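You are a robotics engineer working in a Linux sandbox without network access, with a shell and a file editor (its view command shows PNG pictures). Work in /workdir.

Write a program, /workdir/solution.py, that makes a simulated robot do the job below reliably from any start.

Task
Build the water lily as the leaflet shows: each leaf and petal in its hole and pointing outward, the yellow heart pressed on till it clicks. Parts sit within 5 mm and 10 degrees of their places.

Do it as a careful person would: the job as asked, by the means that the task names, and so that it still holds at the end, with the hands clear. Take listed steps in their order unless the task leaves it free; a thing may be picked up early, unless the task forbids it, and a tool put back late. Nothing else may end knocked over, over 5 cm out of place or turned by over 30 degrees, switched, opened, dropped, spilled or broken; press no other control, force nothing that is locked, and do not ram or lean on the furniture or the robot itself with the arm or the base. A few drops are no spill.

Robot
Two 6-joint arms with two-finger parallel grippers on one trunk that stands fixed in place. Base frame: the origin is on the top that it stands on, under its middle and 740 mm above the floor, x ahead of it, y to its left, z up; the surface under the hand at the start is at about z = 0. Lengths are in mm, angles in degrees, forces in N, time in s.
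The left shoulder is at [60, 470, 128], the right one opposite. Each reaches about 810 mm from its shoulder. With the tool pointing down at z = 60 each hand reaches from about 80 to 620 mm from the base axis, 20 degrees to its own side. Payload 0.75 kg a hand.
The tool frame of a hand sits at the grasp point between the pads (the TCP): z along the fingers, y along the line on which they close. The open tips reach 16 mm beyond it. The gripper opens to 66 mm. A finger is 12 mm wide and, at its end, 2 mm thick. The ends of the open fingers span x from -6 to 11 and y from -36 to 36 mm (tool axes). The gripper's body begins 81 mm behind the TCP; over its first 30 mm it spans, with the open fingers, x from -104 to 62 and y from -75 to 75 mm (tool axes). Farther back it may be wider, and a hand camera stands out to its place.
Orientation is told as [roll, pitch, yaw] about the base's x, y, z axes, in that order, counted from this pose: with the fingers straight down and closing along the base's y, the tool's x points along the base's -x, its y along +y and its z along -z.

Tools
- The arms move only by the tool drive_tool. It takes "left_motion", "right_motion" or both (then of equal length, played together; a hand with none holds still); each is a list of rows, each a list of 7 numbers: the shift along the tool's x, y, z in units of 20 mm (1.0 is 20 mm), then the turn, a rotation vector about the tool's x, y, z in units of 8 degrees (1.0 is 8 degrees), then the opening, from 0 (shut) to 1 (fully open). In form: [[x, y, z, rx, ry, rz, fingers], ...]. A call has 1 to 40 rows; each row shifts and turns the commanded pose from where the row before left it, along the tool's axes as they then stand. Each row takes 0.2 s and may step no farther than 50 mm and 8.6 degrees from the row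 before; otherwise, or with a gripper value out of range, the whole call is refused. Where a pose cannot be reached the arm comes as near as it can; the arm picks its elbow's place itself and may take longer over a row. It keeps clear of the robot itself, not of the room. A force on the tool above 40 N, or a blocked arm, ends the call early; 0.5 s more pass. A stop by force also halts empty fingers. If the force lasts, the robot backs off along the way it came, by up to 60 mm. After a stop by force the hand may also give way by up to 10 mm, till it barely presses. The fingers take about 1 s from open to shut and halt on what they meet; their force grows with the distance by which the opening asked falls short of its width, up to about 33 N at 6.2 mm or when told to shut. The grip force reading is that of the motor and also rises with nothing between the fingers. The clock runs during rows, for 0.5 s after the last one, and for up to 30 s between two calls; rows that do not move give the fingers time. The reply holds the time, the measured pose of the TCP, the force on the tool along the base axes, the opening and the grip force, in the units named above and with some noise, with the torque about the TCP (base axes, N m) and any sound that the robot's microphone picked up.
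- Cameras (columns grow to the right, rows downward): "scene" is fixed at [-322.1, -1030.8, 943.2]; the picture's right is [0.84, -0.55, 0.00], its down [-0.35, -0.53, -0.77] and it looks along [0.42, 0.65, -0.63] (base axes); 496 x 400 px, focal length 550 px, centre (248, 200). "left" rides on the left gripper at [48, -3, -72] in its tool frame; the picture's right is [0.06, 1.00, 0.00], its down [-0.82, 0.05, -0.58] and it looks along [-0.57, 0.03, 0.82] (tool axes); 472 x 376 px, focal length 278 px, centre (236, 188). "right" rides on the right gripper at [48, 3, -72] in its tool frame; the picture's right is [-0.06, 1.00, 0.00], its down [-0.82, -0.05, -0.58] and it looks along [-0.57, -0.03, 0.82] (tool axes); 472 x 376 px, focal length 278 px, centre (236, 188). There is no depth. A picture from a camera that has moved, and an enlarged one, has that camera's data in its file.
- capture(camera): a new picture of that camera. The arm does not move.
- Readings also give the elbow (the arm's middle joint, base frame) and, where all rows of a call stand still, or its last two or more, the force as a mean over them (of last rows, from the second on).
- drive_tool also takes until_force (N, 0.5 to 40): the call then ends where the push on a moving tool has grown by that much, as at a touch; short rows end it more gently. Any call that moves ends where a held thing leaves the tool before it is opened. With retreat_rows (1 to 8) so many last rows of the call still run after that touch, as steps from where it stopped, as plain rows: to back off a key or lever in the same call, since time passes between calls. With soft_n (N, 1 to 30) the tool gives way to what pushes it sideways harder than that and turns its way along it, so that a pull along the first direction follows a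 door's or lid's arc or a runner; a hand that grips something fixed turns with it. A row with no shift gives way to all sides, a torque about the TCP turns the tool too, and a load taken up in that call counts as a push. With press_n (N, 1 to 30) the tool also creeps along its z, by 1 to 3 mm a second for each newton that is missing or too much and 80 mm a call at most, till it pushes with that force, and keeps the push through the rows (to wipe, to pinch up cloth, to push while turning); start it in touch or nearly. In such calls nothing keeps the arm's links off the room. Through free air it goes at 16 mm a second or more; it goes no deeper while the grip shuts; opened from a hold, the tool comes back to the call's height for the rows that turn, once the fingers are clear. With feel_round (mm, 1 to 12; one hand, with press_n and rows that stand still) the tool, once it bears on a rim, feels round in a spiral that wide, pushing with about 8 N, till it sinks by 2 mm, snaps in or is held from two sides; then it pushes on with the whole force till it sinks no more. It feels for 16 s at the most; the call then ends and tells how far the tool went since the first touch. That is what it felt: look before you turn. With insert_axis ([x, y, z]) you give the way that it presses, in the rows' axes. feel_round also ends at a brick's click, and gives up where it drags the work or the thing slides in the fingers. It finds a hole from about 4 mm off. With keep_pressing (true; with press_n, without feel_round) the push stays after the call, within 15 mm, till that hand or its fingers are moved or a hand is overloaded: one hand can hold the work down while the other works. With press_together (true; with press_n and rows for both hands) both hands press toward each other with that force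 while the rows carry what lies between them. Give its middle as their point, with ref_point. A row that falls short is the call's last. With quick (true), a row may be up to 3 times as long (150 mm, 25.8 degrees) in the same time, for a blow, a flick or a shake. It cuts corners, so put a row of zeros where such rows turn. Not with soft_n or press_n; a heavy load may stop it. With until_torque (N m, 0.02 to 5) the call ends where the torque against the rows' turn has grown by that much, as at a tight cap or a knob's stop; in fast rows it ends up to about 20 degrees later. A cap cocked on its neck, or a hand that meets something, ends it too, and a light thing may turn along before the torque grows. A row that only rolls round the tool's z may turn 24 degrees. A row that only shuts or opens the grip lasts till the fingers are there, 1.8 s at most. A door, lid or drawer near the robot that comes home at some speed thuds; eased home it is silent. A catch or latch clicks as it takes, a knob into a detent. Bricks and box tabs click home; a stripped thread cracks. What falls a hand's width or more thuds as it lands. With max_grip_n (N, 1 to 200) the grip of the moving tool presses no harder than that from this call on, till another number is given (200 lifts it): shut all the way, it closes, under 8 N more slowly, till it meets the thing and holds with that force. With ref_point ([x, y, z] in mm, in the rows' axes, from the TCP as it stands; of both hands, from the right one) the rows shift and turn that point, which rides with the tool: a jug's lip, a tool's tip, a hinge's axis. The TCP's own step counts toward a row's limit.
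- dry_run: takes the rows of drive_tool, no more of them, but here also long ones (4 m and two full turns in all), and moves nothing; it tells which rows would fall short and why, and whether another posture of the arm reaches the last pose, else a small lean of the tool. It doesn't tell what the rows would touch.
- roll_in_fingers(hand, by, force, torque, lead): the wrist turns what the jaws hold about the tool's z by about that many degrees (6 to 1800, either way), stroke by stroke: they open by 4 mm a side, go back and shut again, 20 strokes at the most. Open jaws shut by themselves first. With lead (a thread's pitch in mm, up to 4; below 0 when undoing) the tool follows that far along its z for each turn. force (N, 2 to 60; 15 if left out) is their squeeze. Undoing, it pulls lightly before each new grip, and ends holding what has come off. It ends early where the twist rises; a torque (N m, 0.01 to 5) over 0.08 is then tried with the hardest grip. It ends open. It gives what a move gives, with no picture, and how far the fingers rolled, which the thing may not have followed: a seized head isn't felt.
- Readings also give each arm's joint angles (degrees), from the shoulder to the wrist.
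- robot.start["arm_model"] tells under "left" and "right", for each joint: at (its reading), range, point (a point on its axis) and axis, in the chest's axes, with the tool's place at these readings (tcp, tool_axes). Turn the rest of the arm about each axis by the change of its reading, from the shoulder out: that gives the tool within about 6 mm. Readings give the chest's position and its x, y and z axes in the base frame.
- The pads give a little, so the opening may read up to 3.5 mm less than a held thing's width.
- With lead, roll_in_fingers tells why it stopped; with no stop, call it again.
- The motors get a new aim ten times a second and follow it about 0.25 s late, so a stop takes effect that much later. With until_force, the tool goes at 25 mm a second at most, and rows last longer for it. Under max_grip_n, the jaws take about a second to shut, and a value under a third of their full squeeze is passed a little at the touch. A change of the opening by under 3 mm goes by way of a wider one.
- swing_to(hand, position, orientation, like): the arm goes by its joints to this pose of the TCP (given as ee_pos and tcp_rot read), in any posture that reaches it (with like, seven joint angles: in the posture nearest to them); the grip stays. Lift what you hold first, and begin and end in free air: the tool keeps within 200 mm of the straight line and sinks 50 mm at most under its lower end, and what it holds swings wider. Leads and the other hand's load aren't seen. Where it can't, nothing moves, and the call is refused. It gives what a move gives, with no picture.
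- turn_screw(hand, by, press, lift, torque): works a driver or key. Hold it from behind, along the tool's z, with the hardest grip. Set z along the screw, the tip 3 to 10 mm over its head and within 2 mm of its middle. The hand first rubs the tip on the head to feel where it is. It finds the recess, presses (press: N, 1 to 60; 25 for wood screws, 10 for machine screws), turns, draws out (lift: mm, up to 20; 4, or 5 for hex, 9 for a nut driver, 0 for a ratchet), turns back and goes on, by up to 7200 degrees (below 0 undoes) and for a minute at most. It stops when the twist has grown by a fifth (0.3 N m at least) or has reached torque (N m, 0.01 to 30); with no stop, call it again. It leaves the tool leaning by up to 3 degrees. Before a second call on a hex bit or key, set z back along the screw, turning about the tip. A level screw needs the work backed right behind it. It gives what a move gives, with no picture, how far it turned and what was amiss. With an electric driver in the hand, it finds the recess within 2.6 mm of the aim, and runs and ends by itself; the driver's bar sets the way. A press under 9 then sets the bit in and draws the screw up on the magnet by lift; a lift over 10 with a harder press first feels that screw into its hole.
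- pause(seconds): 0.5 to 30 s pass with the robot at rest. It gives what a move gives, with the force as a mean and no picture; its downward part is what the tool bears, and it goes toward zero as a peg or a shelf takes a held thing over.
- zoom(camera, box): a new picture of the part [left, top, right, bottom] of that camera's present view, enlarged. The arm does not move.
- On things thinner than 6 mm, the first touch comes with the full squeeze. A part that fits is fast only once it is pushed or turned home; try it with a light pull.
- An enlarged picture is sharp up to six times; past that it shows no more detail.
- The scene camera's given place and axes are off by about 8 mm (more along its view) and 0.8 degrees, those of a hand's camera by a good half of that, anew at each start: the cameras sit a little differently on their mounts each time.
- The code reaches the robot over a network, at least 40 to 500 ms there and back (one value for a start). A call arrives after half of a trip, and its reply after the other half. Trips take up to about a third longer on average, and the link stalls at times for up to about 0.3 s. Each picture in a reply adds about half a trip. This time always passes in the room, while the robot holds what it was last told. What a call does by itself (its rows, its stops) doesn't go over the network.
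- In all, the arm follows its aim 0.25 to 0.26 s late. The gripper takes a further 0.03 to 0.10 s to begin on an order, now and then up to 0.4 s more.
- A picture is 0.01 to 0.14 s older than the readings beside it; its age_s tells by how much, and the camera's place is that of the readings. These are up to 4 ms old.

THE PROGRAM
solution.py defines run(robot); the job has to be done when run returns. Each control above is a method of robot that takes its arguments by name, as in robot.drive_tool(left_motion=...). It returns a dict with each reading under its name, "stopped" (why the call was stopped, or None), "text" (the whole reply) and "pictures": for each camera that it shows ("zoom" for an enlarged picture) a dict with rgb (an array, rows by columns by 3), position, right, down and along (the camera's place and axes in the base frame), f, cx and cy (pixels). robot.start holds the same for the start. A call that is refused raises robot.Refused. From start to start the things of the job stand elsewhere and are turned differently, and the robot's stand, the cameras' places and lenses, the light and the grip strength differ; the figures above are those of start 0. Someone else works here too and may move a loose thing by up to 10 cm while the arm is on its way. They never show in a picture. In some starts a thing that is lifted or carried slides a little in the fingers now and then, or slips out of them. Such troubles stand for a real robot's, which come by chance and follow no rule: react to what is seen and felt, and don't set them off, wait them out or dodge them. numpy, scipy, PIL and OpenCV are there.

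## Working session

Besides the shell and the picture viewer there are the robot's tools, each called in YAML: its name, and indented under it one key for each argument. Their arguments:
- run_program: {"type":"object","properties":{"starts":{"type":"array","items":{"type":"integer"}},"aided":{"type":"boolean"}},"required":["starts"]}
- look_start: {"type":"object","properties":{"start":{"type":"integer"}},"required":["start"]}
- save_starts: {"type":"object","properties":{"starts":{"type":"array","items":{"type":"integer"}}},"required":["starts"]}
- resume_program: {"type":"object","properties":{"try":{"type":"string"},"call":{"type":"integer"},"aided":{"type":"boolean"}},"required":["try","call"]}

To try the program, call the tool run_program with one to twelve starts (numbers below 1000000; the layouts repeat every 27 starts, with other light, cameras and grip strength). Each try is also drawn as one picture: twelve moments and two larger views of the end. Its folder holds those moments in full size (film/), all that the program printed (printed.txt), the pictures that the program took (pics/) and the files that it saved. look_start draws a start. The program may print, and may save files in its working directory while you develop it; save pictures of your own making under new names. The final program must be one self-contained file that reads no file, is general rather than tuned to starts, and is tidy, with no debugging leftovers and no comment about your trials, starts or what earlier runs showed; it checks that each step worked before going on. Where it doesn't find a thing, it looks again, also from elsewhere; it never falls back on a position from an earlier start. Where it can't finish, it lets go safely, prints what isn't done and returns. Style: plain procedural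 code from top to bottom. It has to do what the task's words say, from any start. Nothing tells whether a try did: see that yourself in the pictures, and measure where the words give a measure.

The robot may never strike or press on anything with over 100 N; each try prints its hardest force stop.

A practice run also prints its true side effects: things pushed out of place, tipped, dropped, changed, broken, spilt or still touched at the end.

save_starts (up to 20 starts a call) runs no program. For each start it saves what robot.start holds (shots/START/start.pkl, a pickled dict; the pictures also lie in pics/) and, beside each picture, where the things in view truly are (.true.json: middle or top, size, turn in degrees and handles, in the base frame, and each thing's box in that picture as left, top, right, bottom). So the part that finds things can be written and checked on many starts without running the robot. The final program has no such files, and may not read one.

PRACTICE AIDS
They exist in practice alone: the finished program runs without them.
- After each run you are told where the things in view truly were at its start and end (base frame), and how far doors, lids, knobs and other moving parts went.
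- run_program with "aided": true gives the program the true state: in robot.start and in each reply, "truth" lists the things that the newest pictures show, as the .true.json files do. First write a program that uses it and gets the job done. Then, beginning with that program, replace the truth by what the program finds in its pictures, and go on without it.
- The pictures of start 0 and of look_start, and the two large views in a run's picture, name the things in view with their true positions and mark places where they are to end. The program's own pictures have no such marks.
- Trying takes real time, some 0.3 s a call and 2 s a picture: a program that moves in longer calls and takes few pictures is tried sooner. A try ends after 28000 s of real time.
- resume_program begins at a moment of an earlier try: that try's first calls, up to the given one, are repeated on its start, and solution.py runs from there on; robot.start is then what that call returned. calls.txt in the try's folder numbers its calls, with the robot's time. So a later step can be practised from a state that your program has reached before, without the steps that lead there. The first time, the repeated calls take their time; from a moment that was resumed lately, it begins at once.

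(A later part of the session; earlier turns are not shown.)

```bash
cd /workdir; cat src/a_base.py src/b_models.py src/c_vision.py
```

```text
"""Builds the water lily: three leaves, five large petals, five small petals, then the heart.

Things are found by fitting their edges to the pictures. Lengths are in mm, angles in degrees,
and poses are 4 x 4 matrices in the base frame unless a name says otherwise.
"""
from contextlib import suppress
from functools import lru_cache
from types import SimpleNamespace as Record

import cv2
import numpy as np
from scipy.optimize import least_squares
from scipy.spatial.transform import Rotation

# ---------------------------------------------------------------- geometry

UP = np.array([0.0, 0.0, 1.0])


def turn(axes, degrees):
    """One rotation, or a stack of them, from Euler angles."""
    shape = np.shape(degrees) if len(axes) == 1 else np.shape(degrees)[:-1]
    return Rotation.from_euler(axes, np.reshape(degrees, (-1, len(axes))), degrees=True).as_matrix().reshape(*shape, 3, 3)


def pose(rotation=np.eye(3), place=(0, 0, 0)):
    """One pose, or a stack of them."""
    out = np.zeros(np.broadcast_shapes(np.shape(rotation)[:-2], np.shape(place)[:-1]) + (4, 4))
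    out[..., :3, :3], out[..., :3, 3], out[..., 3, 3] = rotation, place, 1
    return out


def shift(x, y, z):
    return pose(place=(x, y, z))


def inverse(frame):
    return np.linalg.inv(frame)


def moved(frame, points):
    """Points of a frame, or of a stack of frames, in the parent's axes."""
    points = np.asarray(points, float)
    if points.ndim == 1:
        return frame[..., :3, :3] @ points + frame[..., :3, 3]
    return points @ np.swapaxes(frame[..., :3, :3], -1, -2) + frame[..., None, :3, 3]


def from_step(step):
    return pose(cv2.Rodrigues(np.radians(step[3:]))[0], step[:3])


def to_step(frame):
    """Shift and rotation vector of a pose."""
    spin = Rotation.from_matrix(frame[..., :3, :3]).as_rotvec(degrees=True)
    return np.concatenate([frame[..., :3, 3], spin], -1)


def length(vectors):
    return np.linalg.norm(vectors, axis=-1)


def unit(vectors):
    return vectors / (length(vectors)[..., None] + 1e-12)


def angle(a, b):
    return np.degrees(np.arccos(np.clip((unit(a) * unit(b)).sum(-1), -1, 1)))


def aligning(a, b):
    """The smallest rotation that takes direction a to direction b."""
    return Rotation.align_vectors([b], [a])[0].as_matrix()


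def heading(vector):
    return np.degrees(np.arctan2(vector[..., 1], vector[..., 0]))


def flat_pose(x, y, yaw):
    return pose(turn("z", yaw), (x, y, 0))


def flattened(frame):
    return flat_pose(*frame[:2, 3], heading(frame[:3, 0]))


def ring(radius, z, count):
    around = np.arange(count) * 2 * np.pi / count
    return np.c_[radius * np.cos(around), radius * np.sin(around), np.full(count, float(z))]


def grid(*axes):
    return np.stack(np.meshgrid(*axes, indexing="ij"), -1).reshape(-1, len(axes)).astype(float)


# ---------------------------------------------------------------- the shapes of the kit
# A leaf's or petal's frame lies where its peg meets its block: z up the block, y along the blade.
# The heart's frame lies in the middle of its foot, the pad's and a board's on the table.

BLOCK_LOW, BLOCK_HIGH, BEVEL = np.array([-6.52, -5.93, 0]), np.array([6.52, 5.93, 14.85]), 1.4
PEG_HALF, PEG_LENGTH, PEG_TAPER, HOLE_HALF = 4.47, 13.0, 1.25, 4.68
# Height of the blade's plane over the frame's origin, its slope, and half of its outline.
#BLADES
BLADES = {
    "leaf": (2.11, 6.0, [
        (1.9, 58.9), (3.9, 56.7), (5.6, 54.2), (7.4, 51.8), (9.2, 49.4), (10.9, 46.9), (12.4, 44.3),
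        (13.7, 41.5), (14.9, 38.8), (15.9, 36.0), (16.7, 33.0), (17.1, 30.1), (16.9, 27.1), (16.2, 24.1),
        (14.8, 21.4), (13.0, 19.0), (11.1, 16.7), (9.2, 14.4), (7.3, 12.1), (5.6, 9.7)]),
    "large petal": (5.78, 24.2, [
        (2.0, 60.0), (5.0, 59.0), (8.0, 57.7), (10.7, 56.1), (13.3, 54.3), (15.8, 52.3), (18.1, 50.2),
        (20.1, 47.7), (21.8, 44.8), (22.8, 41.8), (23.2, 38.6), (23.1, 35.5), (22.4, 32.5), (21.3, 29.7),
        (20.0, 27.0), (18.3, 24.5), (16.6, 22.0), (14.8, 19.6), (12.7, 17.5), (10.5, 15.3), (8.4, 13.2),
        (6.3, 10.9)]),
    "small petal": (3.49, 47.8, [
        (2.1, 51.1), (5.0, 49.9), (7.8, 48.3), (10.4, 46.5), (12.8, 44.5), (15.0, 42.2), (16.7, 39.4),
        (17.9, 36.4), (18.2, 33.2), (18.0, 30.0), (17.1, 27.1), (15.7, 24.3), (14.3, 21.6), (12.5, 19.1),
        (10.5, 16.9), (8.5, 14.7), (6.4, 12.5)]),
}
#END
HEART_STEM = [(7.95, 0.0), (8.55, 0.6), (8.55, 16.5)]
HEART_HEAD = [(8.55, 16.5), (13.6, 21.2), (13.6, 30.9), (8.5, 36.0)]
PAD_RADIUS, PAD_TOP, TIER_RADIUS, TIER_TOP, PIN_RADIUS, PIN_TOP = 79.0, 20.0, 38.0, 33.0, 3.9, 45.0
# The leaflet's steps in order: kind, then radius, height and directions of its places on the pad.
STEPS = [("leaf", 66.0, PAD_TOP, (0, 144, 216)),
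         ("large petal", 50.0, PAD_TOP, (36, 108, 180, 252, 324)),
         ("small petal", 26.5, TIER_TOP, (0, 72, 144, 216, 288)),
         ("heart", 0.0, TIER_TOP, (0,))]
SEATS = [(kind, pose(turn("z", direction - 90)) @ shift(0, radius, z))
         for kind, radius, z, directions in STEPS for direction in directions]
# A leaf or petal droops a little in its hole.
SEATED = [frame if kind == "heart" else frame @ pose(turn("x", -1.5), (0, 0.2, 0.3)) for kind, frame in SEATS]
BOARD_HALF, BOARD_TOP, SOCKET_HALF, SOCKET_TOP = np.array([120.0, 110.0]), 8.0, 12.8, 23.0
SOCKETS = {"petal board": [(-80, -90), (0, -90), (80, -90), (-40, 25), (40, 25)],
           "leaf board": [(x, y) for x in (-90, -30, 30, 90) for y in (-85.2, 20)]}

# The leaflet's frame lies in the middle of its lower edge, with x toward its back.
LEAFLET_HALF = np.array([150.0, 210.0])
LEAFLET_FACE = pose(turn("y", -62)) @ shift(LEAFLET_HALF[0], 0, 0)


def line_edges(lines, count):
    """Edge points, tangents and weights along straight lines given by their ends."""
    lines = np.array(lines, float)
    run = lines[:, 1] - lines[:, 0]
    points = lines[:, None, 0] + run[:, None] * ((np.arange(count) + 0.7) / (count + 0.4))[:, None]
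    return points.reshape(-1, 3), np.repeat(unit(run), count, 0), np.ones(len(lines) * count)


def ring_edges(radius, z, count):
    points = ring(radius, z, count)
    return points, np.c_[-points[:, 1], points[:, 0], np.zeros(count)] / radius, np.ones(count)


def rectangle(frame, half_x, half_y):
    corners = moved(frame, np.array([[1, 1, 0], [-1, 1, 0], [-1, -1, 0], [1, -1, 0]]) * [half_x, half_y, 0])
    return list(zip(corners, np.roll(corners, 1, 0)))


def joined(*edge_sets):
    return tuple(np.concatenate(column) for column in zip(*edge_sets))


def only(edges, keep, weight=1.0):
    return edges[0][keep], edges[1][keep], edges[2][keep] * weight


def behind_box(points, eye, low, high):
    """Whether a box lies between each point and the eye."""
    way = eye - points + 1e-9
    a, b = (low - points) / way, (high - points) / way
    return np.maximum(np.minimum(a, b).max(1), 0) < np.maximum(a, b).min(1)


def behind_drum(points, eye, radius, top):
    """Whether an upright drum round the origin lies between each point and the eye."""
    way = (eye - points)[:, :2]
    last = np.maximum(top - points[:, 2], 0) / np.maximum(eye[2] - points[:, 2], 1)
    nearest = np.clip(-(points[:, :2] * way).sum(1) / (way * way + 1e-9).sum(1), 0, last)
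    return (last > 0) & (length(points[:, :2] + nearest[:, None] * way) < radius)


@lru_cache
def cube_edges():
    """Points on a unit cube's edges, with the edge's direction and its two faces' normals."""
    axes = np.eye(3)
    rows = [(t * axes[i] + a * axes[i - 1] + b * axes[i - 2], axes[i], a * axes[i - 1], b * axes[i - 2])
            for i in range(3) for a in (-1, 1) for b in (-1, 1) for t in (-0.75, -0.25, 0.25, 0.75)]
    return [np.array(column) for column in zip(*rows)]


def box_edges(low, high, bevel, eye):
    """A bevelled box's edges as the eye sees them; those of its outline count most."""
    points, tangents, face_a, face_b = cube_edges()
    points = (low + high) / 2 + points * ((high - low) / 2 - bevel)
    sight = unit(eye - points)
    a, b = (sight * face_a).sum(1), (sight * face_b).sum(1)
    outline = (a > 0) != (b > 0)
    out = np.where(outline[:, None], abs(b)[:, None] * face_a + abs(a)[:, None] * face_b, face_a + face_b)
    edges = points + bevel * unit(out), tangents, np.where(outline, 1.0, 0.5)
    return only(edges, outline | (np.minimum(a, b) > 0.15))


@lru_cache
def blade(kind):
    """The blade's frame and its outline, flat in that frame and in the part's frame."""
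    height, slope, half = BLADES[kind]
    frame = pose(turn("x", slope), (0, 0, height))
    flat = np.vstack([np.array(half)[::-1] * [-1, 1], half])
    outline = moved(frame, np.c_[flat, np.zeros(len(flat))])
    return Record(frame=frame, half=np.array(half)[::-1], outline=outline, tangents=unit(np.gradient(outline, axis=0)))


def behind_blade(kind, points, eye):
    """Whether the blade lies between each point and the eye."""
    sheet = blade(kind)
    points, eye = ((place - sheet.frame[:3, 3]) @ sheet.frame[:3, :3] for place in (points, eye))
    share = points[:, 2] / (points[:, 2] - eye[2] + 1e-9)
    cross = points + share[:, None] * (eye - points)
    return (share > 0) & (abs(cross[:, 0]) < np.interp(cross[:, 1], *sheet.half.T[::-1], left=0, right=0))


def behind_block(points, eye):
    return behind_box(points, eye, BLOCK_LOW - 0.3, BLOCK_HIGH + 0.3)


def petal_edges(kind, eye):
    """The edges of a leaf or petal that can be seen from the eye."""
    sheet = blade(kind)
    peg_low, peg_high = np.array([-PEG_HALF, -PEG_HALF, PEG_TAPER - PEG_LENGTH]), np.array([PEG_HALF, PEG_HALF, 0])
    peg = box_edges(peg_low, peg_high, 0.1, eye)
    stub = joined(box_edges(BLOCK_LOW, BLOCK_HIGH, BEVEL, eye), only(peg, ~behind_block(peg[0], eye), 0.8))
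    normal, sight = sheet.frame[:3, 2], unit(eye - sheet.outline)
    facing = np.sign((sight * np.cross(normal, sheet.tangents)).sum(1) * (sight @ normal))
    rim = (sheet.outline - np.outer(facing, normal) * (0 if kind == "leaf" else 0.4), sheet.tangents,
           np.minimum(1, 0.4 + 2 * abs(sight @ normal)))
    free = ~behind_block(rim[0], eye) & ~behind_box(rim[0], eye, peg_low, peg_high)
    return joined(only(stub, ~behind_blade(kind, stub[0], eye)), only(rim, free))


@lru_cache
def heart_bodies():
    return [np.vstack([ring(radius, z, 40) for radius, z in profile]) for profile in (HEART_STEM, HEART_HEAD)]


def heart_edges(eye):
    """The heart's outline as the eye sees it, and the near side of its head's upper rim."""
    sight = unit(eye - [0, 0, 20])
    across = unit(np.cross(sight, [0.01, 0.013, 1]))
    axes = np.array([across, np.cross(sight, across)]).T

    def flat(points):
        return np.float32(100 * (points - eye) @ axes / ((eye - points) @ sight)[:, None])

    loops = [body[cv2.convexHull(flat(body), returnPoints=False)[:, 0]] for body in heart_bodies()]
    rim = ring_edges(*HEART_HEAD[2], 36)
    found = [only(rim, (rim[0][:, :2] @ sight[:2] > 3) & (sight[2] > 0), 0.4)]
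    for loop, other in zip(loops, loops[::-1]):
        loop = np.vstack([loop, loop[:1]])
        run = np.r_[0, np.cumsum(length(np.diff(loop @ axes, axis=0)))]
        at = np.arange(0.5, run[-1] - 0.5, 1.7)
        before, after = (np.stack([np.interp(at + d, run, axis) for axis in loop.T], 1) for d in (-0.4, 0.4))
        free = [cv2.pointPolygonTest(flat(other), point.tolist(), True) < -0.3 for point in flat(after)]
        found.append(only(((before + after) / 2, unit(after - before), np.ones(len(at))), np.array(free)))
    return joined(*found)


def part_edges(kind):
    return heart_edges if kind == "heart" else lambda eye: petal_edges(kind, eye)


def seated_edges(kind):
    """A part's edges without its peg."""
    def edges(eye):
        found = part_edges(kind)(eye)
        return only(found, found[0][:, 2] > 0)
    return edges


def pad_edges(filled):
    """The edges of the pad, of its open holes and of the parts that sit on it."""
    holes = [line for seat, (kind, frame) in enumerate(SEATS) if kind != "heart" and seat not in filled
             for line in rectangle(frame, HOLE_HALF, HOLE_HALF)]
    fixed = [line_edges(holes, 4)] if holes else []
    seated = [(SEATS[seat][0], SEATED[seat]) for seat in filled]

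    def edges(eye):
        found = list(fixed)
        for radius, z, side, weight in ((PAD_RADIUS, 0.3, 1, 0.4), (PAD_RADIUS - 0.1, PAD_TOP - 1.4, -1, 0.6),
                                        (TIER_RADIUS, PAD_TOP, 1, 0.2), (TIER_RADIUS - 0.1, TIER_TOP - 1.4, 0, 0.3)):
            rim = ring_edges(radius, z, 90)
            facing = (unit(eye - rim[0])[:, :2] * rim[0][:, :2]).sum(1) / radius
            found.append(only(rim, (side * facing >= 0) & (facing > -0.7), weight))
        for kind, frame in seated:
            points, tangents, weights = seated_edges(kind)(moved(inverse(frame), eye))
            found.append((moved(frame, points), tangents @ frame[:3, :3].T, 0.15 * weights))
        found = joined(*found)
        covered = behind_drum(found[0], eye, TIER_RADIUS - 0.5, TIER_TOP - 0.5)
        covered |= behind_drum(found[0], eye, PIN_RADIUS + 0.5, PIN_TOP)
        for kind, frame in seated:
            if kind != "heart":
                local = moved(inverse(frame), found[0] + 3 * unit(eye - found[0])), moved(inverse(frame), eye)
                covered |= behind_blade(kind, *local) | behind_block(*local)
        return only(found, ~covered)
    return edges


def board_edges(name):
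    """A board's outline and the tops of its sockets."""
    tops = line_edges([line for x, y in SOCKETS[name] for half in (SOCKET_HALF, 5.15)
                       for line in rectangle(shift(x, y, SOCKET_TOP), half, half)], 3)
    rim = line_edges(rectangle(shift(0, 0, BOARD_TOP), *BOARD_HALF), 16)
    outward = np.sign(rim[0]) * (abs(rim[0]) > np.r_[BOARD_HALF - 0.1, 99])

    def edges(eye):
        facing = ((eye - rim[0]) * outward).sum(1) > 0
        return joined(tops, (rim[0] - np.outer(facing, BOARD_TOP * UP), rim[1], np.where(facing, 0.5, 1)))
    return edges


# ---------------------------------------------------------------- fitting edges to pictures

OPPONENTS = np.float32([[1.5, -1.5, 0], [0.5, 0.5, -1], [0.25, 0.25, 0.25]])


def make_view(picture, camera):
    """A picture, its camera's pose, and how strongly its colour changes in each direction."""
    rgb = cv2.GaussianBlur(picture["rgb"].astype(np.float32), (0, 0), 0.8)
    colours = cv2.transform(rgb, OPPONENTS)
    gain = 20 / (cv2.GaussianBlur(rgb.mean(2), (0, 0), 5)[..., None] + 40)
    dx, dy = cv2.Sobel(colours, -1, 1, 0) * gain, cv2.Sobel(colours, -1, 0, 1) * gain
    change = np.dstack([(dx * dx).sum(2), (dx * dy).sum(2), (dy * dy).sum(2)])
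    centre = np.array([picture["cx"], picture["cy"]]) - 0.5
    return Record(rgb=rgb, change=change, f=picture["f"], centre=centre, camera=camera,
                  hidden=np.zeros(rgb.shape[:2], np.uint8), colours={})


def pixels(view, points):
    local = moved(inverse(view.camera), points)
    return local[..., :2] / np.maximum(local[..., 2:], 1) * view.f + view.centre


def on_plane(view, pixel, z):
    """Where the rays through pixels meet a level plane."""
    flat = (np.asarray(pixel) - view.centre) / view.f
    ray = np.concatenate([flat, np.ones_like(flat[..., :1])], -1) @ view.camera[:3, :3].T
    return view.camera[:3, 3] + ray * (z - view.camera[2, 3]) / np.minimum(ray[..., 2:], -1e-3)


def in_sight(view, pixel):
    height, width = view.hidden.shape
    col, row = np.rint(pixel[..., 0]).astype(int), np.rint(pixel[..., 1]).astype(int)
    inside = (col > 2) & (col < width - 3) & (row > 2) & (row < height - 3)
    return inside & (view.hidden[row * inside, col * inside] == 0)


def hide(view, points, margin):
    """Marks what a convex body covers in the view, and a margin in mm round it."""
    local = moved(inverse(view.camera), points)
    ahead = local[:, 2] > 4
    if ahead.sum() > 2:
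        hull = cv2.convexHull(pixels(view, points[ahead]).round().astype(np.int32))
        cv2.fillConvexPoly(view.hidden, hull, 1)
        cv2.polylines(view.hidden, [hull], True, 1, 1 + int(2 * margin * view.f / local[:, 2].max()))


def without(view, bodies, margin=1.5):
    """A copy of the view in which these convex bodies are hidden."""
    view = Record(**{**vars(view), "hidden": view.hidden.copy()})
    for body in bodies:
        hide(view, body, margin)
    return view


def strength_across(change, nx, ny):
    across = change[..., 0] * nx * nx + 2 * change[..., 1] * nx * ny + change[..., 2] * ny * ny
    along = change[..., 0] + change[..., 2] - across
    return np.sqrt(np.maximum(across - 2 * along, 0))


def match_edges(view, frame, edges, reach):
    """For each model edge point in sight, the offset to the best picture edge within reach (mm)."""
    relative = inverse(view.camera) @ frame
    points, tangents, weights = edges(-relative[:3, 3] @ relative[:3, :3])
    local = moved(relative, points)
    pixel = local[:, :2] / np.maximum(local[:, 2:], 1) * view.f + view.centre
    keep = in_sight(view, pixel) & (local[:, 2] > 20)
    if keep.sum() < 3:
        return None
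    points, local, pixel, weights = points[keep], local[keep], pixel[keep], weights[keep]
    along = tangents[keep] @ relative[:3, :3].T
    flat = local[:, :2] / local[:, 2:]
    along = along[:, :2] - flat * along[:, 2:]
    weights = weights * np.minimum(1.5 * length(along), 1)
    normal = unit(along[:, ::-1] * [1, -1])
    scale = view.f / np.median(local[:, 2])
    span = max(reach * scale, 2.0)
    steps = np.linspace(-span, span, 2 * int(np.clip(span, 4, 30)) + 1)
    probe = (pixel[:, None] + steps[:, None] * normal[:, None]).astype(np.float32)
    change = cv2.remap(view.change, probe, None, cv2.INTER_LINEAR)
    strength = strength_across(change, normal[:, :1], normal[:, 1:])
    before, middle, after = strength[:, :-2], strength[:, 1:-1], strength[:, 2:]
    peaks = (middle >= before) & (middle > after) & (cv2.remap(view.hidden, probe, None, 0)[:, 1:-1] == 0)
    best = np.arange(len(pixel)), (peaks * middle / (middle + 8) * (1 - 0.5 * (steps[1:-1] / span) ** 2)).argmax(1)
    bend = np.minimum(before[best] + after[best] - 2 * middle[best], -1e-6)
    offset = steps[best[1] + 1] + (steps[1] - steps[0]) * np.clip((before[best] - after[best]) / bend / 2, -0.5, 0.5)
    sure = peaks[best] * middle[best] ** 2 / (middle[best] ** 2 + 6)
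    push = np.c_[normal, -(normal * flat).sum(1)] * (view.f / scale / local[:, 2:]) @ relative[:3, :3]
    return Record(offset=offset / scale, slope=np.c_[push, np.radians(np.cross(points, push))],
                  weight=weights, sure=sure, span=span / scale, pixel=1 / scale)


def fit_edges(views, frame, edges, reaches, prior=None, slack=(30, 30, 30, 30, 30, 30)):
    """Moves a pose till its edges lie on the pictures' edges, held to a prior pose by the slack.

    Gives the pose, the share of the edges in sight that were met, their amount, and how firmly
    the pictures fix each direction.
    """
    prior = frame if prior is None else prior
    hold = np.diag(1 / np.square(np.array(slack, float))) if np.ndim(slack) == 1 else slack
    met = amount = 0.0
    firmness = np.zeros((6, 6))
    for reach in reaches:
        firmness, pull = np.zeros((6, 6)), np.zeros(6)
        met = amount = 0.0
        for view in views:
            match = match_edges(view, frame, edges, reach)
            if match:
                trust = match.weight * match.sure / (1 + (match.offset / (0.3 * match.span)) ** 2)
                weighted = match.slope.T * trust / (0.5 * match.span) ** 2
                firmness += weighted @ match.slope
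                pull += weighted @ match.offset
                near = np.exp(-0.5 * (match.offset / max(0.25, match.pixel)) ** 2)
                met += (match.weight * match.sure * near).sum()
                amount += match.weight.sum()
        gap = inverse(frame) @ prior
        back = np.r_[gap[:3, 3], np.degrees(cv2.Rodrigues(gap[:3, :3])[0][:, 0])]
        frame = frame @ from_step(np.linalg.solve(firmness + hold, pull + hold @ back))
    return Record(pose=frame, share=met / max(amount, 1e-6), amount=amount, firmness=firmness)


def slide_over(view, points, tangents, weights, cell, reach):
    """Slides many guesses (edge points in the base frame) over the view by up to reach (mm).

    Gives each guess's best score and its shift.
    """
    depth = np.median(moved(inverse(view.camera), points[:, 0])[:, 2])
    size = max(cell * view.f / depth, 1.0)
    radius = int(reach * view.f / depth / size) + 1
    layers = []
    for direction in np.arange(8) * np.pi / 8:
        strength = strength_across(view.change, float(np.cos(direction)), float(np.sin(direction))) ** 2
        layers.append(cv2.dilate(strength / (strength + 25), np.ones((int(size) | 1,) * 2)))
    planes = []
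    for layer in layers:
        layer = np.where(view.hidden, np.float32(0.25), layer)
        small = cv2.resize(layer, None, fx=1 / size, fy=1 / size, interpolation=cv2.INTER_AREA)
        small = np.maximum(small, 0.6 * cv2.dilate(small, np.ones((3, 3))))
        planes.append(np.pad(small * 100, 2 * radius + 1, constant_values=25).astype(np.uint8))
    windows = np.lib.stride_tricks.sliding_window_view(np.array(planes), (2 * radius + 1,) * 2, (1, 2))
    pixel = pixels(view, points)
    layer = np.rint(heading(pixels(view, points + tangents) - pixel) / 22.5 + 4).astype(int) % 8
    weights = weights / weights.sum(1, keepdims=True)
    index = np.rint((pixel + 0.5) / size - 0.5).astype(int) + radius + 1
    index = np.clip(index, 0, [windows.shape[2] - 1, windows.shape[1] - 1])
    scores, places = [], []
    for first in range(0, len(pixel), 40):
        some = slice(first, first + 40)
        cut = windows[layer[some], index[some, :, 1], index[some, :, 0]]
        total = (np.float32(weights[some, None]) @ cut.reshape(*cut.shape[:2], -1).astype(np.float32))[:, 0]
        scores.append(total.max(1) / 100)
        places.append(total.argmax(1))
    row, col = np.divmod(np.concatenate(places), 2 * radius + 1)
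    return np.concatenate(scores), (np.c_[col, row] - radius) * size * depth / view.f @ view.camera[:3, :2].T
```

```bash
cd /workdir; cat src/d_arm.py src/e_room.py src/f_motion.py src/g_look.py
```

```text
# ---------------------------------------------------------------- the arms
# Six joint angles: waist, shoulder, elbow, forearm roll, wrist pitch, wrist roll, all counted as
# the right arm counts them.

UPPER_ARM, FOREARM, HAND = np.array([59.55, 0.0, 300.0]), 300.0, 199.8
JOINT_LOW, JOINT_HIGH = np.array([-165, -95, 26, -100, 8, -172]), np.array([165, 66, 172, 100, 123, 172])
JOINT_EASE = np.array([10, 10, 24, 40, 22, 10])
DOWN = np.diag([-1.0, 1.0, -1.0])
FINGER_TIP, FULL_OPENING = np.array([4.1, 0.0, 16.1]), 66.0


def finger_edges(opening):
    """The outline of both fingers as their own camera sees it, in the tool frame."""
    lines = np.array([[(9.0, 1.57, 16.14), (16.2, 18.06, -20.4)], [(-0.84, -0.14, 16.14), (-20.0, 5.24, -36.0)],
                      [(9.0, -0.14, 16.14), (-0.84, -0.14, 16.14)]]) + [0, opening / 2, 0]
    return line_edges(np.vstack([lines, lines * [1, -1, 1]]), 12)


def hide_fingers(view, tool, opening):
    tip = [(9, -0.1, 16.2), (9, 1.6, 16.2), (-0.8, -0.1, 16.2), (19.2, 25.1, -36), (19.2, 5.2, -36),
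           (-27, 6.8, -55), (-27, 30, -55)]
    root = [(25, 6, -42), (25, 45, -42), (19, 6, -34), (19, 45, -34), (-30, 7, -62), (-30, 45, -62),
            (25, 7, -66), (25, 45, -66)]
    for side in (-1, 1):
        for body in (tip, root):
            hide(view, moved(tool, (np.array(body) + [0, opening / 2, 0]) * [1, side, 1]), 0.5)


def links(shoulder, joints):
    """The frames at the six joints, and the tool's."""
    joints = np.asarray(joints, float)
    frames, frame = [], pose(place=shoulder)
    for i, (axis, offset) in enumerate(zip("zyyxyx", ((0, 0, 0),) * 2 + (UPPER_ARM, (FOREARM, 0, 0)) + ((0, 0, 0),) * 2)):
        frame = frame @ pose(turn(axis, joints[..., i] - 90 * (i == 2)), offset)
        frames.append(frame)
    return frames + [frame @ pose(turn("y", 90), (HAND, 0, 0))]


def solve_joints(shoulder, tool):
    """Joint angles for a tool pose, or a stack of them; the elbow is straight where it is too far."""
    wrist = tool[..., :3, 3] - HAND * tool[..., :3, 2] - shoulder
    far, upper = length(wrist), length(UPPER_ARM)
    crook = 90 - heading(UPPER_ARM[[0, 2]])
    bend = np.degrees(np.arccos(np.clip((far ** 2 - upper ** 2 - FOREARM ** 2) / (2 * upper * FOREARM), -1, 1)))
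    lift = np.degrees(np.arccos(np.clip((far ** 2 + upper ** 2 - FOREARM ** 2) / (2 * upper * far), -1, 1)))
    first = np.stack([heading(wrist), angle(wrist, UP) - lift - crook, bend + crook], -1)
    forearm = turn("ZY", np.stack([first[..., 0], first[..., 1] + first[..., 2] - 90], -1))
    rest = np.swapaxes(forearm, -1, -2) @ tool[..., :3, :3] @ turn("y", -90)
    last = [np.arctan2(rest[..., 1, 0], -rest[..., 2, 0]), np.arccos(np.clip(rest[..., 0, 0], -1, 1)),
            np.arctan2(rest[..., 0, 1], rest[..., 0, 2])]
    return np.concatenate([first, np.degrees(np.stack(last, -1))], -1)


def arm_frames(arm, joints, errors=None):
    """Where the links truly are at these readings. The errors are those of the joints and the base."""
    errors = arm.errors if errors is None else errors
    base = shift(*arm.shoulder) @ from_step(errors[6:12])
    return [base @ frame for frame in links(np.zeros(3), joints + errors[:6])]


def tool_pose(arm, joints=None):
    return arm_frames(arm, arm.joints if joints is None else joints)[-1]


def camera_mount(arm, errors=None):
    return from_step((arm.errors if errors is None else errors)[12:]) @ arm.mount


def joints_for(arm, tool):
    """The readings at which the tool truly has this pose."""
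    base = shift(*arm.shoulder) @ from_step(arm.errors[6:12])
    return solve_joints(np.zeros(3), inverse(base) @ tool) - arm.errors[:6]


def wrist_reach(joints):
    """How far the wrist is ahead of the waist's axis."""
    shoulder, elbow = np.radians(joints[..., 1]), np.radians(joints[..., 2])
    return UPPER_ARM[0] * np.cos(shoulder) + UPPER_ARM[2] * np.sin(shoulder) + FOREARM * np.sin(shoulder + elbow)


def strain(arm, joints):
    """Zero for an easy posture, rising near mishaps and toward the joints' limits, endless beyond them."""
    room = np.minimum(joints - JOINT_LOW, JOINT_HIGH - joints)
    cost = np.square(np.maximum(1 - room / JOINT_EASE, 0)).sum(-1)
    cost += sum(6 * np.exp(-np.square(length(joints - mishap) / 20)) for mishap in arm.mishaps)
    return np.where((room.min(-1) > 0) & (wrist_reach(joints) > 60), cost, np.inf)


def levers(arm, joints, point):
    """How far a point that rides with the tool goes for a degree of each joint."""
    frames = arm_frames(arm, joints)
    return np.radians([np.cross(frame[:3, axis], moved(frames[-1], point) - frame[:3, 3])
                       for frame, axis in zip(frames, (2, 1, 1, 0, 1, 0))]).T


def sag_and_friction(joints):
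    """How far the joints hang under their command, and how far they trail it when they move."""
    frames = links(np.zeros(3), joints * [0, 1, 1, 1, 1, 1])
    elbow, wrist, tool = (frames[i][..., 0, 3] / 1000 for i in (2, 3, 6))
    load = wrist + 0.5 * (tool - wrist)
    sag = np.stack([0 * load, 1.9 * load + 0.6 * elbow, 2.1 * (load - elbow),
                    -0.25 * np.cross(frames[3][..., :3, 0], frames[6][..., :3, 2])[..., 2],
                    -0.45 * np.cross(frames[4][..., :3, 1], frames[6][..., :3, 2])[..., 2], 0 * load], -1)
    return sag, np.array([0.27, 0.1, 0.15, 0.1, 0.08, 0.28]) + abs(sag) * [0, 0.58, 0.55, 0.3, 0.3, 0]


# ---------------------------------------------------------------- keeping clear of things
# A solid is a box whose upright corners may be rounded. The hand is a set of balls.

def solid(frame, half_x, half_y, low, high, rounding=0.0):
    return Record(frame=frame @ shift(0, 0, (low + high) / 2), half=np.array([half_x, half_y, (high - low) / 2]),
                  rounding=rounding)


def drum(frame, radius, low, high):
    return solid(frame, radius, radius, low, high, radius)


BLANKET = solid(pose(), 2000, 2000, 0, 72)  # Nothing of the kit stands higher.


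def part_solids(kind, frame):
    if kind == "heart":
        return [drum(frame, max(profile)[0], profile[0][1], profile[-1][1]) for profile in (HEART_STEM, HEART_HEAD)]
    sheet = blade(kind)
    (width, tip), root = sheet.half.max(0), sheet.half[0, 1]
    return [solid(frame, *BLOCK_HIGH[:2], 0, BLOCK_HIGH[2]), solid(frame, PEG_HALF, PEG_HALF, -PEG_LENGTH, 0),
            solid(frame @ sheet.frame @ shift(0, (root + tip) / 2, 0), width, (tip - root) / 2, -1, 1, width)]


@lru_cache
def part_points(kind):
    """Points that span a part."""
    if kind == "heart":
        return np.vstack(heart_bodies())[::4]
    return np.vstack([grid(*zip(BLOCK_LOW, BLOCK_HIGH)),
                      grid((-PEG_HALF, PEG_HALF), (-PEG_HALF, PEG_HALF), (1 - PEG_LENGTH,)), blade(kind).outline])


def obstacles(job, but=None):
    """The robot's mast and feet, the walls by the table and what stands on it, but for one part."""
    solids = [drum(pose(), 46, 0, 85), drum(pose(turn("y", -25), (0, 0, 60)), 30, 0, 800),
              solid(shift(job.table.far + 200, 0, 0), 200, 1000, -500, 1000),
              solid(shift(0, job.table.left + 200, 0), 1000, 200, -500, 1000)]
    for arm in job.arms:
        foot = shift(*arm.shoulder[:2] + arm.errors[6:8], 0)
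        solids += [drum(foot, 106, 0, 22), drum(foot, 68, 0, 160), solid(foot @ shift(-110, 0, 0), 100, 55, 0, 85)]
    for name, frame in job.fixtures.items():
        if name == "pad":
            solids += [drum(frame, radius, 0, top) for radius, top in
                       ((PAD_RADIUS, PAD_TOP), (TIER_RADIUS, TIER_TOP), (PIN_RADIUS, PIN_TOP))]
            solids += [piece for seat in job.filled for piece in part_solids(SEATS[seat][0], frame @ SEATED[seat])]
        elif name == "leaflet":
            solids += [solid(frame @ LEAFLET_FACE, *LEAFLET_HALF + 6, -170, 6)]
        else:
            solids += [solid(frame, *BOARD_HALF, 0, BOARD_TOP)]
            solids += [solid(frame @ shift(x, y, 0), SOCKET_HALF, SOCKET_HALF, 0, SOCKET_TOP) for x, y in SOCKETS[name]]
    return solids + [piece for part in job.parts if part is not but for piece in part_solids(part.kind, part.pose)]


def keep_out(job, arm):
    """The wide berth that the robot gives its mast and its arms' feet, and the other arm's parking space."""
    solids = [drum(shift(8, 0, 0), 55, 0, 90), drum(pose(turn("y", -20), (8, 0, 60)), 42, 0, 800)]
    for other in job.arms:
        foot = shift(*other.shoulder[:2], 0)
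        solids += [drum(foot, radius, 0, top) for radius, top in ((115, 60), (100, 100), (70, 160))]
        if other is not arm:
            solids.append(solid(foot, 260, 85, 220, 600))
    return solids


def airspace(job, arm):
    return [BLANKET] + obstacles(job, arm.held) + keep_out(job, arm)


def gaps(solids, points, sizes=0.0, cap=20.0, floor=True):
    """Each ball's distance from the table or the nearest solid, up to the cap."""
    flat = points.reshape(-1, 3)
    limit = np.broadcast_to(sizes, points.shape[:-1]).ravel() + float(cap)
    nearest = np.minimum(flat[:, 2] if floor else np.inf, limit)
    low, high = np.ascontiguousarray(flat.T - limit), np.ascontiguousarray(flat.T + limit)
    bounds = low.min(1, initial=np.inf), high.max(1, initial=-np.inf)
    for piece in solids:
        middle, extent = piece.frame[:3, 3], abs(piece.frame[:3, :3]) @ piece.half
        if (bounds[0] < middle + extent).all() and (bounds[1] > middle - extent).all():
            near = np.flatnonzero(((low < (middle + extent)[:, None]) & (high > (middle - extent)[:, None])).all(0))
            x, y, z = (abs((flat[near] - middle) @ piece.frame[:3, :3]) - piece.half + piece.rounding).T
            side = np.where((x > 0) & (y > 0), np.hypot(x, y), np.maximum(x, y))
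            nearest[near] = np.minimum(nearest[near], np.maximum(side, z) - piece.rounding)
    return nearest.reshape(points.shape[:-1]) - sizes


@lru_cache
def hand_balls(opening):
    """Balls that cover the hand, in the tool frame: middles and sizes."""
    balls = [(0, 0, z, 42) for z in (-130, -165, -200)] + [(54, 0, -80, 14), (45, 0, -100, 18)]
    balls += [(x, y, -86, 8) for x in (-17, 26) for y in np.linspace(-71, 71, 7)]
    balls += [(x, y, z, 8) for x, z in ((-45, -95), (-70, -95), (-97, -96), (-107, -116)) for y in (-18, 18)]
    for z in (16.1, 13, 9, 4, -3, -12, -23, -36, -58):
        back, front, inner, outer = (np.interp(z, (-58, -36, 16.1), sizes) for sizes in
                                     ((-28, -20, -0.8), (25, 19.2, 9), (7, 5.2, 0), (42, 25, 1.6)))
        balls += [(x, side * (opening / 2 + y), z, (16.1 - z) / 30) for side in (-1, 1)
                  for x, y in ((back, inner), (front, inner), (back, outer), (front, outer), ((back + front) / 2, outer))]
    return np.array(balls)[:, :3], np.array(balls)[:, 3]


def hand_gap(solids, tools, opening, cap=20.0, floor=True):
    middles, sizes = hand_balls(round(opening))
    return gaps(solids, moved(tools, middles), sizes, cap, floor).min(-1)


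def forearm_gap(solids, arm, joints):
    return gaps(solids, moved(arm_frames(arm, joints)[3], grid(np.arange(-FOREARM, 1, 30), [0], [0])), 36).min(-1)


def arm_gap(solids, arm, joints):
    """How far the forearm, the hand, open or as it is, and what it holds are from the nearest thing."""
    tools = tool_pose(arm, joints)
    found = [forearm_gap(solids, arm, joints), hand_gap(solids, tools, arm.opening), hand_gap(solids, tools, FULL_OPENING)]
    if arm.held:
        found.append(gaps(solids, moved(tools @ arm.grasp, part_points(arm.held.kind))).min(-1))
    return np.min(found, 0)


# ---------------------------------------------------------------- moving

PARKED = np.array([0.0, -50, 125, 0, 85, 0])
ROW_UNITS = np.array([20, 20, 20, 8, 8, 8])


class Setback(Exception):
    """A step that did not work."""


def read_arms(job, reply):
    for arm in job.arms:
        tool = pose(turn("xyz", reply[arm.name + "_tcp_rot"]) @ DOWN, reply[arm.name + "_ee_pos"])
        arm.joints, arm.opening = solve_joints(arm.shoulder, tool), reply[arm.name + "_opening"]


def anchor(job, arm):
    """Gives the arm an absolute command where it stands, since rows only add to the last command."""
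    joints = arm.joints - sag_and_friction(arm.joints)[0]
    tool = links(arm.shoulder, joints)[-1]
    angles = Rotation.from_matrix(tool[:3, :3] @ DOWN).as_euler("xyz", degrees=True)
    like = np.insert(joints * ([-1, 1, 1, -1, 1, -1] if arm.name == "left" else 1), 2, 0)
    if arm_gap(keep_out(job, arm), arm, joints) > 0:
        with suppress(job.robot.Refused):
            read_arms(job, job.robot.swing_to(hand=arm.name, position=tool[:3, 3].tolist(),
                                              orientation=angles.tolist(), like=like.tolist()))
            arm.command, arm.trim = tool, np.zeros(6)


def play(job, arm, aims):
    """Commands these joint angles, one set a row; a row that would be too long is cut up."""
    aims = np.vstack([solve_joints(arm.shoulder, arm.command), aims])
    while True:
        tools = links(arm.shoulder, aims)[-1]
        steps = to_step(inverse(tools[:-1]) @ tools[1:])
        long = np.flatnonzero((length(steps[:, :3]) > 48) | (length(steps[:, 3:]) > 8.2))
        if not len(long):
            break
        aims = np.insert(aims, long + 1, (aims[long] + aims[long + 1]) / 2, 0)
    rows = np.c_[steps / ROW_UNITS, np.full(len(steps), np.clip(arm.grip / FULL_OPENING, 0, 1))]
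    for first in range(0, len(rows), 40):
        reply = job.robot.drive_tool(**{arm.name + "_motion": rows[first:first + 40].tolist()})
        read_arms(job, reply)
        job.clicked |= any(sound in str(reply.get("heard")) for sound in ("snap", "click"))
        arm.command = tools[:first + 41][-1]
        if reply["stopped"] or any("out of reach" in key for key in reply):
            arm.command = links(arm.shoulder, arm.joints - sag_and_friction(arm.joints)[0] / 2)[-1]
            raise Setback(f"the {arm.name} arm {reply['stopped'] or 'fell short'}")


def follow(job, arm, path):
    """Runs through joint angles, leading each joint by its sag and friction, and ends at ease."""
    path = np.vstack([path, path[-1:], path[-1:]])
    sag, friction = sag_and_friction(path)
    ways = np.clip(np.diff(path, axis=0, prepend=[arm.joints]) * len(path) / 0.1, -1, 1)
    ways[-2] = ways[-3]
    play(job, arm, path - sag + arm.trim + ways * friction)


def spaced(arm, path, stride):
    """A fine path cut into rows of up to this many mm, eased at both ends."""
    tools = tool_pose(arm, path)
    steps = to_step(inverse(tools[:-1]) @ tools[1:])
    run = np.r_[0, np.cumsum(np.maximum(length(steps[:, :3]) / stride, length(steps[:, 3:]) / min(stride, 6)) + 1e-6)]
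    count = int(run[-1] + 2.5)
    speeds = np.minimum(np.minimum(np.arange(count) / 2 + 0.5, np.arange(count)[::-1] / 3 + 0.33), 1)
    return np.stack([np.interp(np.cumsum(speeds) / speeds.sum() * run[-1], run, joint) for joint in path.T], 1)


def go_straight(job, arm, tool, stride):
    """Takes the tool to a pose on a straight line."""
    start = tool_pose(arm)
    line = start @ [from_step(step) for step in np.linspace(np.zeros(6), to_step(inverse(start) @ tool), 11)]
    follow(job, arm, spaced(arm, np.clip(joints_for(arm, line), JOINT_LOW - 2, JOINT_HIGH + 2), stride))


def reared(arm, joints):
    """The posture raised at the shoulder till the hand is over everything loose on the table."""
    postures = joints - np.outer(np.arange(0, 45, 0.5), [0, 1, 0, 0, 0, 0])
    return postures[np.argmax(arm_gap([BLANKET], arm, postures) > 12)]


def travel(job, arm, goal):
    """Takes the arm to a posture through free air, rearing up on the way as far as it has to."""
    start, end, share = reared(arm, arm.joints), reared(arm, goal), np.linspace(0, 1, 41)[:, None]
    hump = np.minimum(5 * np.minimum(share, 1 - share), 1)
    paths = np.clip([start + (end - start) * share + hump * [0, -rear, fold * rear, 0, 0, 0]
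                     for rear in (0, 2, 5, 10, 20, 35, 50) for fold in (0.3, 1)], JOINT_LOW - 2, JOINT_HIGH + 2)
    gap = np.minimum(arm_gap(airspace(job, arm), arm, paths), 3 * (wrist_reach(paths) - 50))
    wanted = np.minimum(np.where(share < 0.5, gap[0, 0], gap[0, -1]) - 3, 10) * (1 - hump) + 10 * hump
    path = paths[np.argmin(np.maximum(wanted.T - gap, 0).sum(1))]
    legs = [(np.linspace(arm.joints, start), 20), (path, 36), (np.linspace(end, goal), 20)]
    follow(job, arm, np.vstack([spaced(arm, leg, stride) for leg, stride in legs if abs(leg[0] - leg[-1]).max() > 1] + [goal]))


def settle(job, arm, tool, point, within):
    """Nudges the arm till a point of the tool is where this pose puts it; the wrist does the last bit."""
    for patience in np.linspace(1, 1.8, 7):
        miss = moved(tool, point) - moved(tool_pose(arm), point)
        change = joints_for(arm, tool) - arm.joints
        if max(length(miss / within), length(to_step(inverse(tool) @ tool_pose(arm))[3:])) < patience:
            break
        lever = levers(arm, arm.joints, point) / np.array(within)[:, None]
        moving = (abs(change) > 0.4) | [False, abs(miss[2]) > 0.7 * within[2], False, True, True, False]
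        change[~moving] = 0
        change[moving] += np.linalg.solve(lever[:, moving].T @ lever[:, moving] + np.eye(moving.sum()),
                                          lever[:, moving].T @ (miss / within - lever @ change))
        goal = arm.joints + change
        follow(job, arm, goal[None])
        arm.trim += 0.35 * np.clip(goal - arm.joints, -0.6, 0.6)


def set_grip(job, arm, opening):
    arm.grip = opening
    play(job, arm, np.tile(solve_joints(arm.shoulder, arm.command), (3, 1)))


def parked(arm):
    return abs(arm.joints - PARKED).max() < 5


def park(job, arm):
    """Folds the arm up over its own base."""
    if not parked(arm):
        travel(job, arm, PARKED)


def take_turn(job, arm):
    for other in job.arms:
        if other is not arm:
            park(job, other)


# ---------------------------------------------------------------- looking with the hands

def colour_cast(picture):
    """How much redder and yellower than plain wood the table looks to this camera."""
    rgb = picture["rgb"].reshape(-1, 3) + 10.0
    wood = rgb[(rgb[:, 0] > 1.08 * rgb[:, 1]) & (rgb[:, 1] > 1.15 * rgb[:, 2]) & (rgb[:, 0] > 100) & (rgb[:, 0] < 245)]
    return np.median(np.log(wood[:, :2] / wood[:, 1:]), 0) - (0.2, 0.3) if len(wood) > 2000 else np.zeros(2)


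def start_arm(robot, name, shoulder):
    """An arm's record, with its camera's mount measured from the fingers in its first picture."""
    picture, opening = robot.start["pictures"][name], robot.start[name + "_opening"]
    tool = pose(turn("xyz", robot.start[name + "_tcp_rot"]) @ DOWN, robot.start[name + "_ee_pos"])
    axes = Rotation.from_matrix(np.transpose([picture["right"], picture["down"], picture["along"]])).as_matrix()
    told = inverse(pose(axes, picture["position"])) @ tool
    view, edges = make_view(picture, pose()), finger_edges(opening)
    points, tangents, weights = only(edges, edges[0][:, 2] > -5)
    fits = []
    for guess in pose(place=grid([0], [0], range(-12, 13, 4))) @ told:
        _, shifts = slide_over(view, moved(guess, points)[None], (tangents @ guess[:3, :3].T)[None], weights[None], 1, 14)
        fits.append(fit_edges([view], shift(*shifts[0]) @ guess, lambda eye: edges, (3, 3, 2, 2, 1, 1, 0.5),
                              told, (5, 5, 5, 0.4, 0.4, 0.4)))
    return Record(name=name, shoulder=np.array(shoulder, float), mount=inverse(best_fit(fits).pose),
                  errors=np.zeros(18), joints=solve_joints(shoulder, tool), command=tool, trim=np.zeros(6),
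                  opening=opening, grip=FULL_OPENING, held=None, grasp=None, taken_at=None, fumbled=False,
                  mishaps=[], cast=colour_cast(picture))


def best_fit(fits):
    return max(fits, key=lambda fit: fit.share)


def hand_view(arm, picture):
    tool = tool_pose(arm)
    view = make_view(picture, tool @ camera_mount(arm))
    view.arm, view.joints = arm, arm.joints
    hide_fingers(view, tool, arm.opening)
    return view


def without_loose(job, view, but=None):
    return without(view, [moved(part.pose, part_points(part.kind)) for part in job.parts if part is not but])


def snap(job, arm, target=None, radius=0.0):
    """A picture from the hand; with a target, enlarged to show so many mm round it."""
    if target is None:
        return hand_view(arm, job.robot.capture(camera=arm.name)["pictures"][arm.name])
    lens = job.robot.start["pictures"][arm.name]
    middle = np.array([lens["cx"], lens["cy"]])
    local = moved(inverse(tool_pose(arm) @ camera_mount(arm)), target)
    half = middle * np.clip(radius * lens["f"] / max(local[2], 1) / middle[1], 1 / 6, 1)
    at = np.clip(middle + local[:2] * lens["f"] / max(local[2], 1), half, 2 * middle - half)
    box = np.rint(np.r_[at - half, at + half]).astype(int).tolist()
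    return hand_view(arm, job.robot.zoom(camera=arm.name, box=box)["pictures"]["zoom"])


def look_posture(job, arm, target, distance, side, apart, roll):
    """The cost and joints of the easiest posture that looks at a target from so many degrees off a side."""
    spins = turn("ZYZ", grid(range(0, 360, 30), (1, 12, 24, 36, 48), range(0, 360, 30))) @ turn("x", 180)
    cameras = np.concatenate([pose(spins, target - spins[:, :, 2] * distance * far) for far in (1, 1.3)])
    joints = joints_for(arm, cameras @ inverse(camera_mount(arm)))
    near = arm.joints if roll is None else np.r_[arm.joints[:5], roll]
    cost = (strain(arm, joints) + ((angle(-cameras[:, :3, 2], side) - apart) / 14) ** 2 + length(joints - near) / 60
            + 5 * (length(cameras[:, :3, 3] - target) / distance - 1))
    for some in np.array_split(np.argsort(cost), 10):
        clear = some[arm_gap(airspace(job, arm), arm, joints[some]) > 15]
        if len(clear):
            return Record(arm=arm, cost=cost[clear[0]], joints=joints[clear[0]])
    return Record(cost=np.inf)


def cheapest(plans):
    return min(plans, key=lambda plan: plan.cost, default=Record(cost=np.inf))


def look_at(job, arms, target, distance, side=UP, apart=0, roll=None):
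    """Points the camera of the best placed empty hand at a target. Gives that arm, or None."""
    plan = cheapest(look_posture(job, arm, target, distance, side, apart, roll) for arm in arms if not arm.held)
    if np.isinf(plan.cost):
        return None
    take_turn(job, plan.arm)
    plan.arm.grip = FULL_OPENING
    travel(job, plan.arm, plan.joints)
    return plan.arm
```

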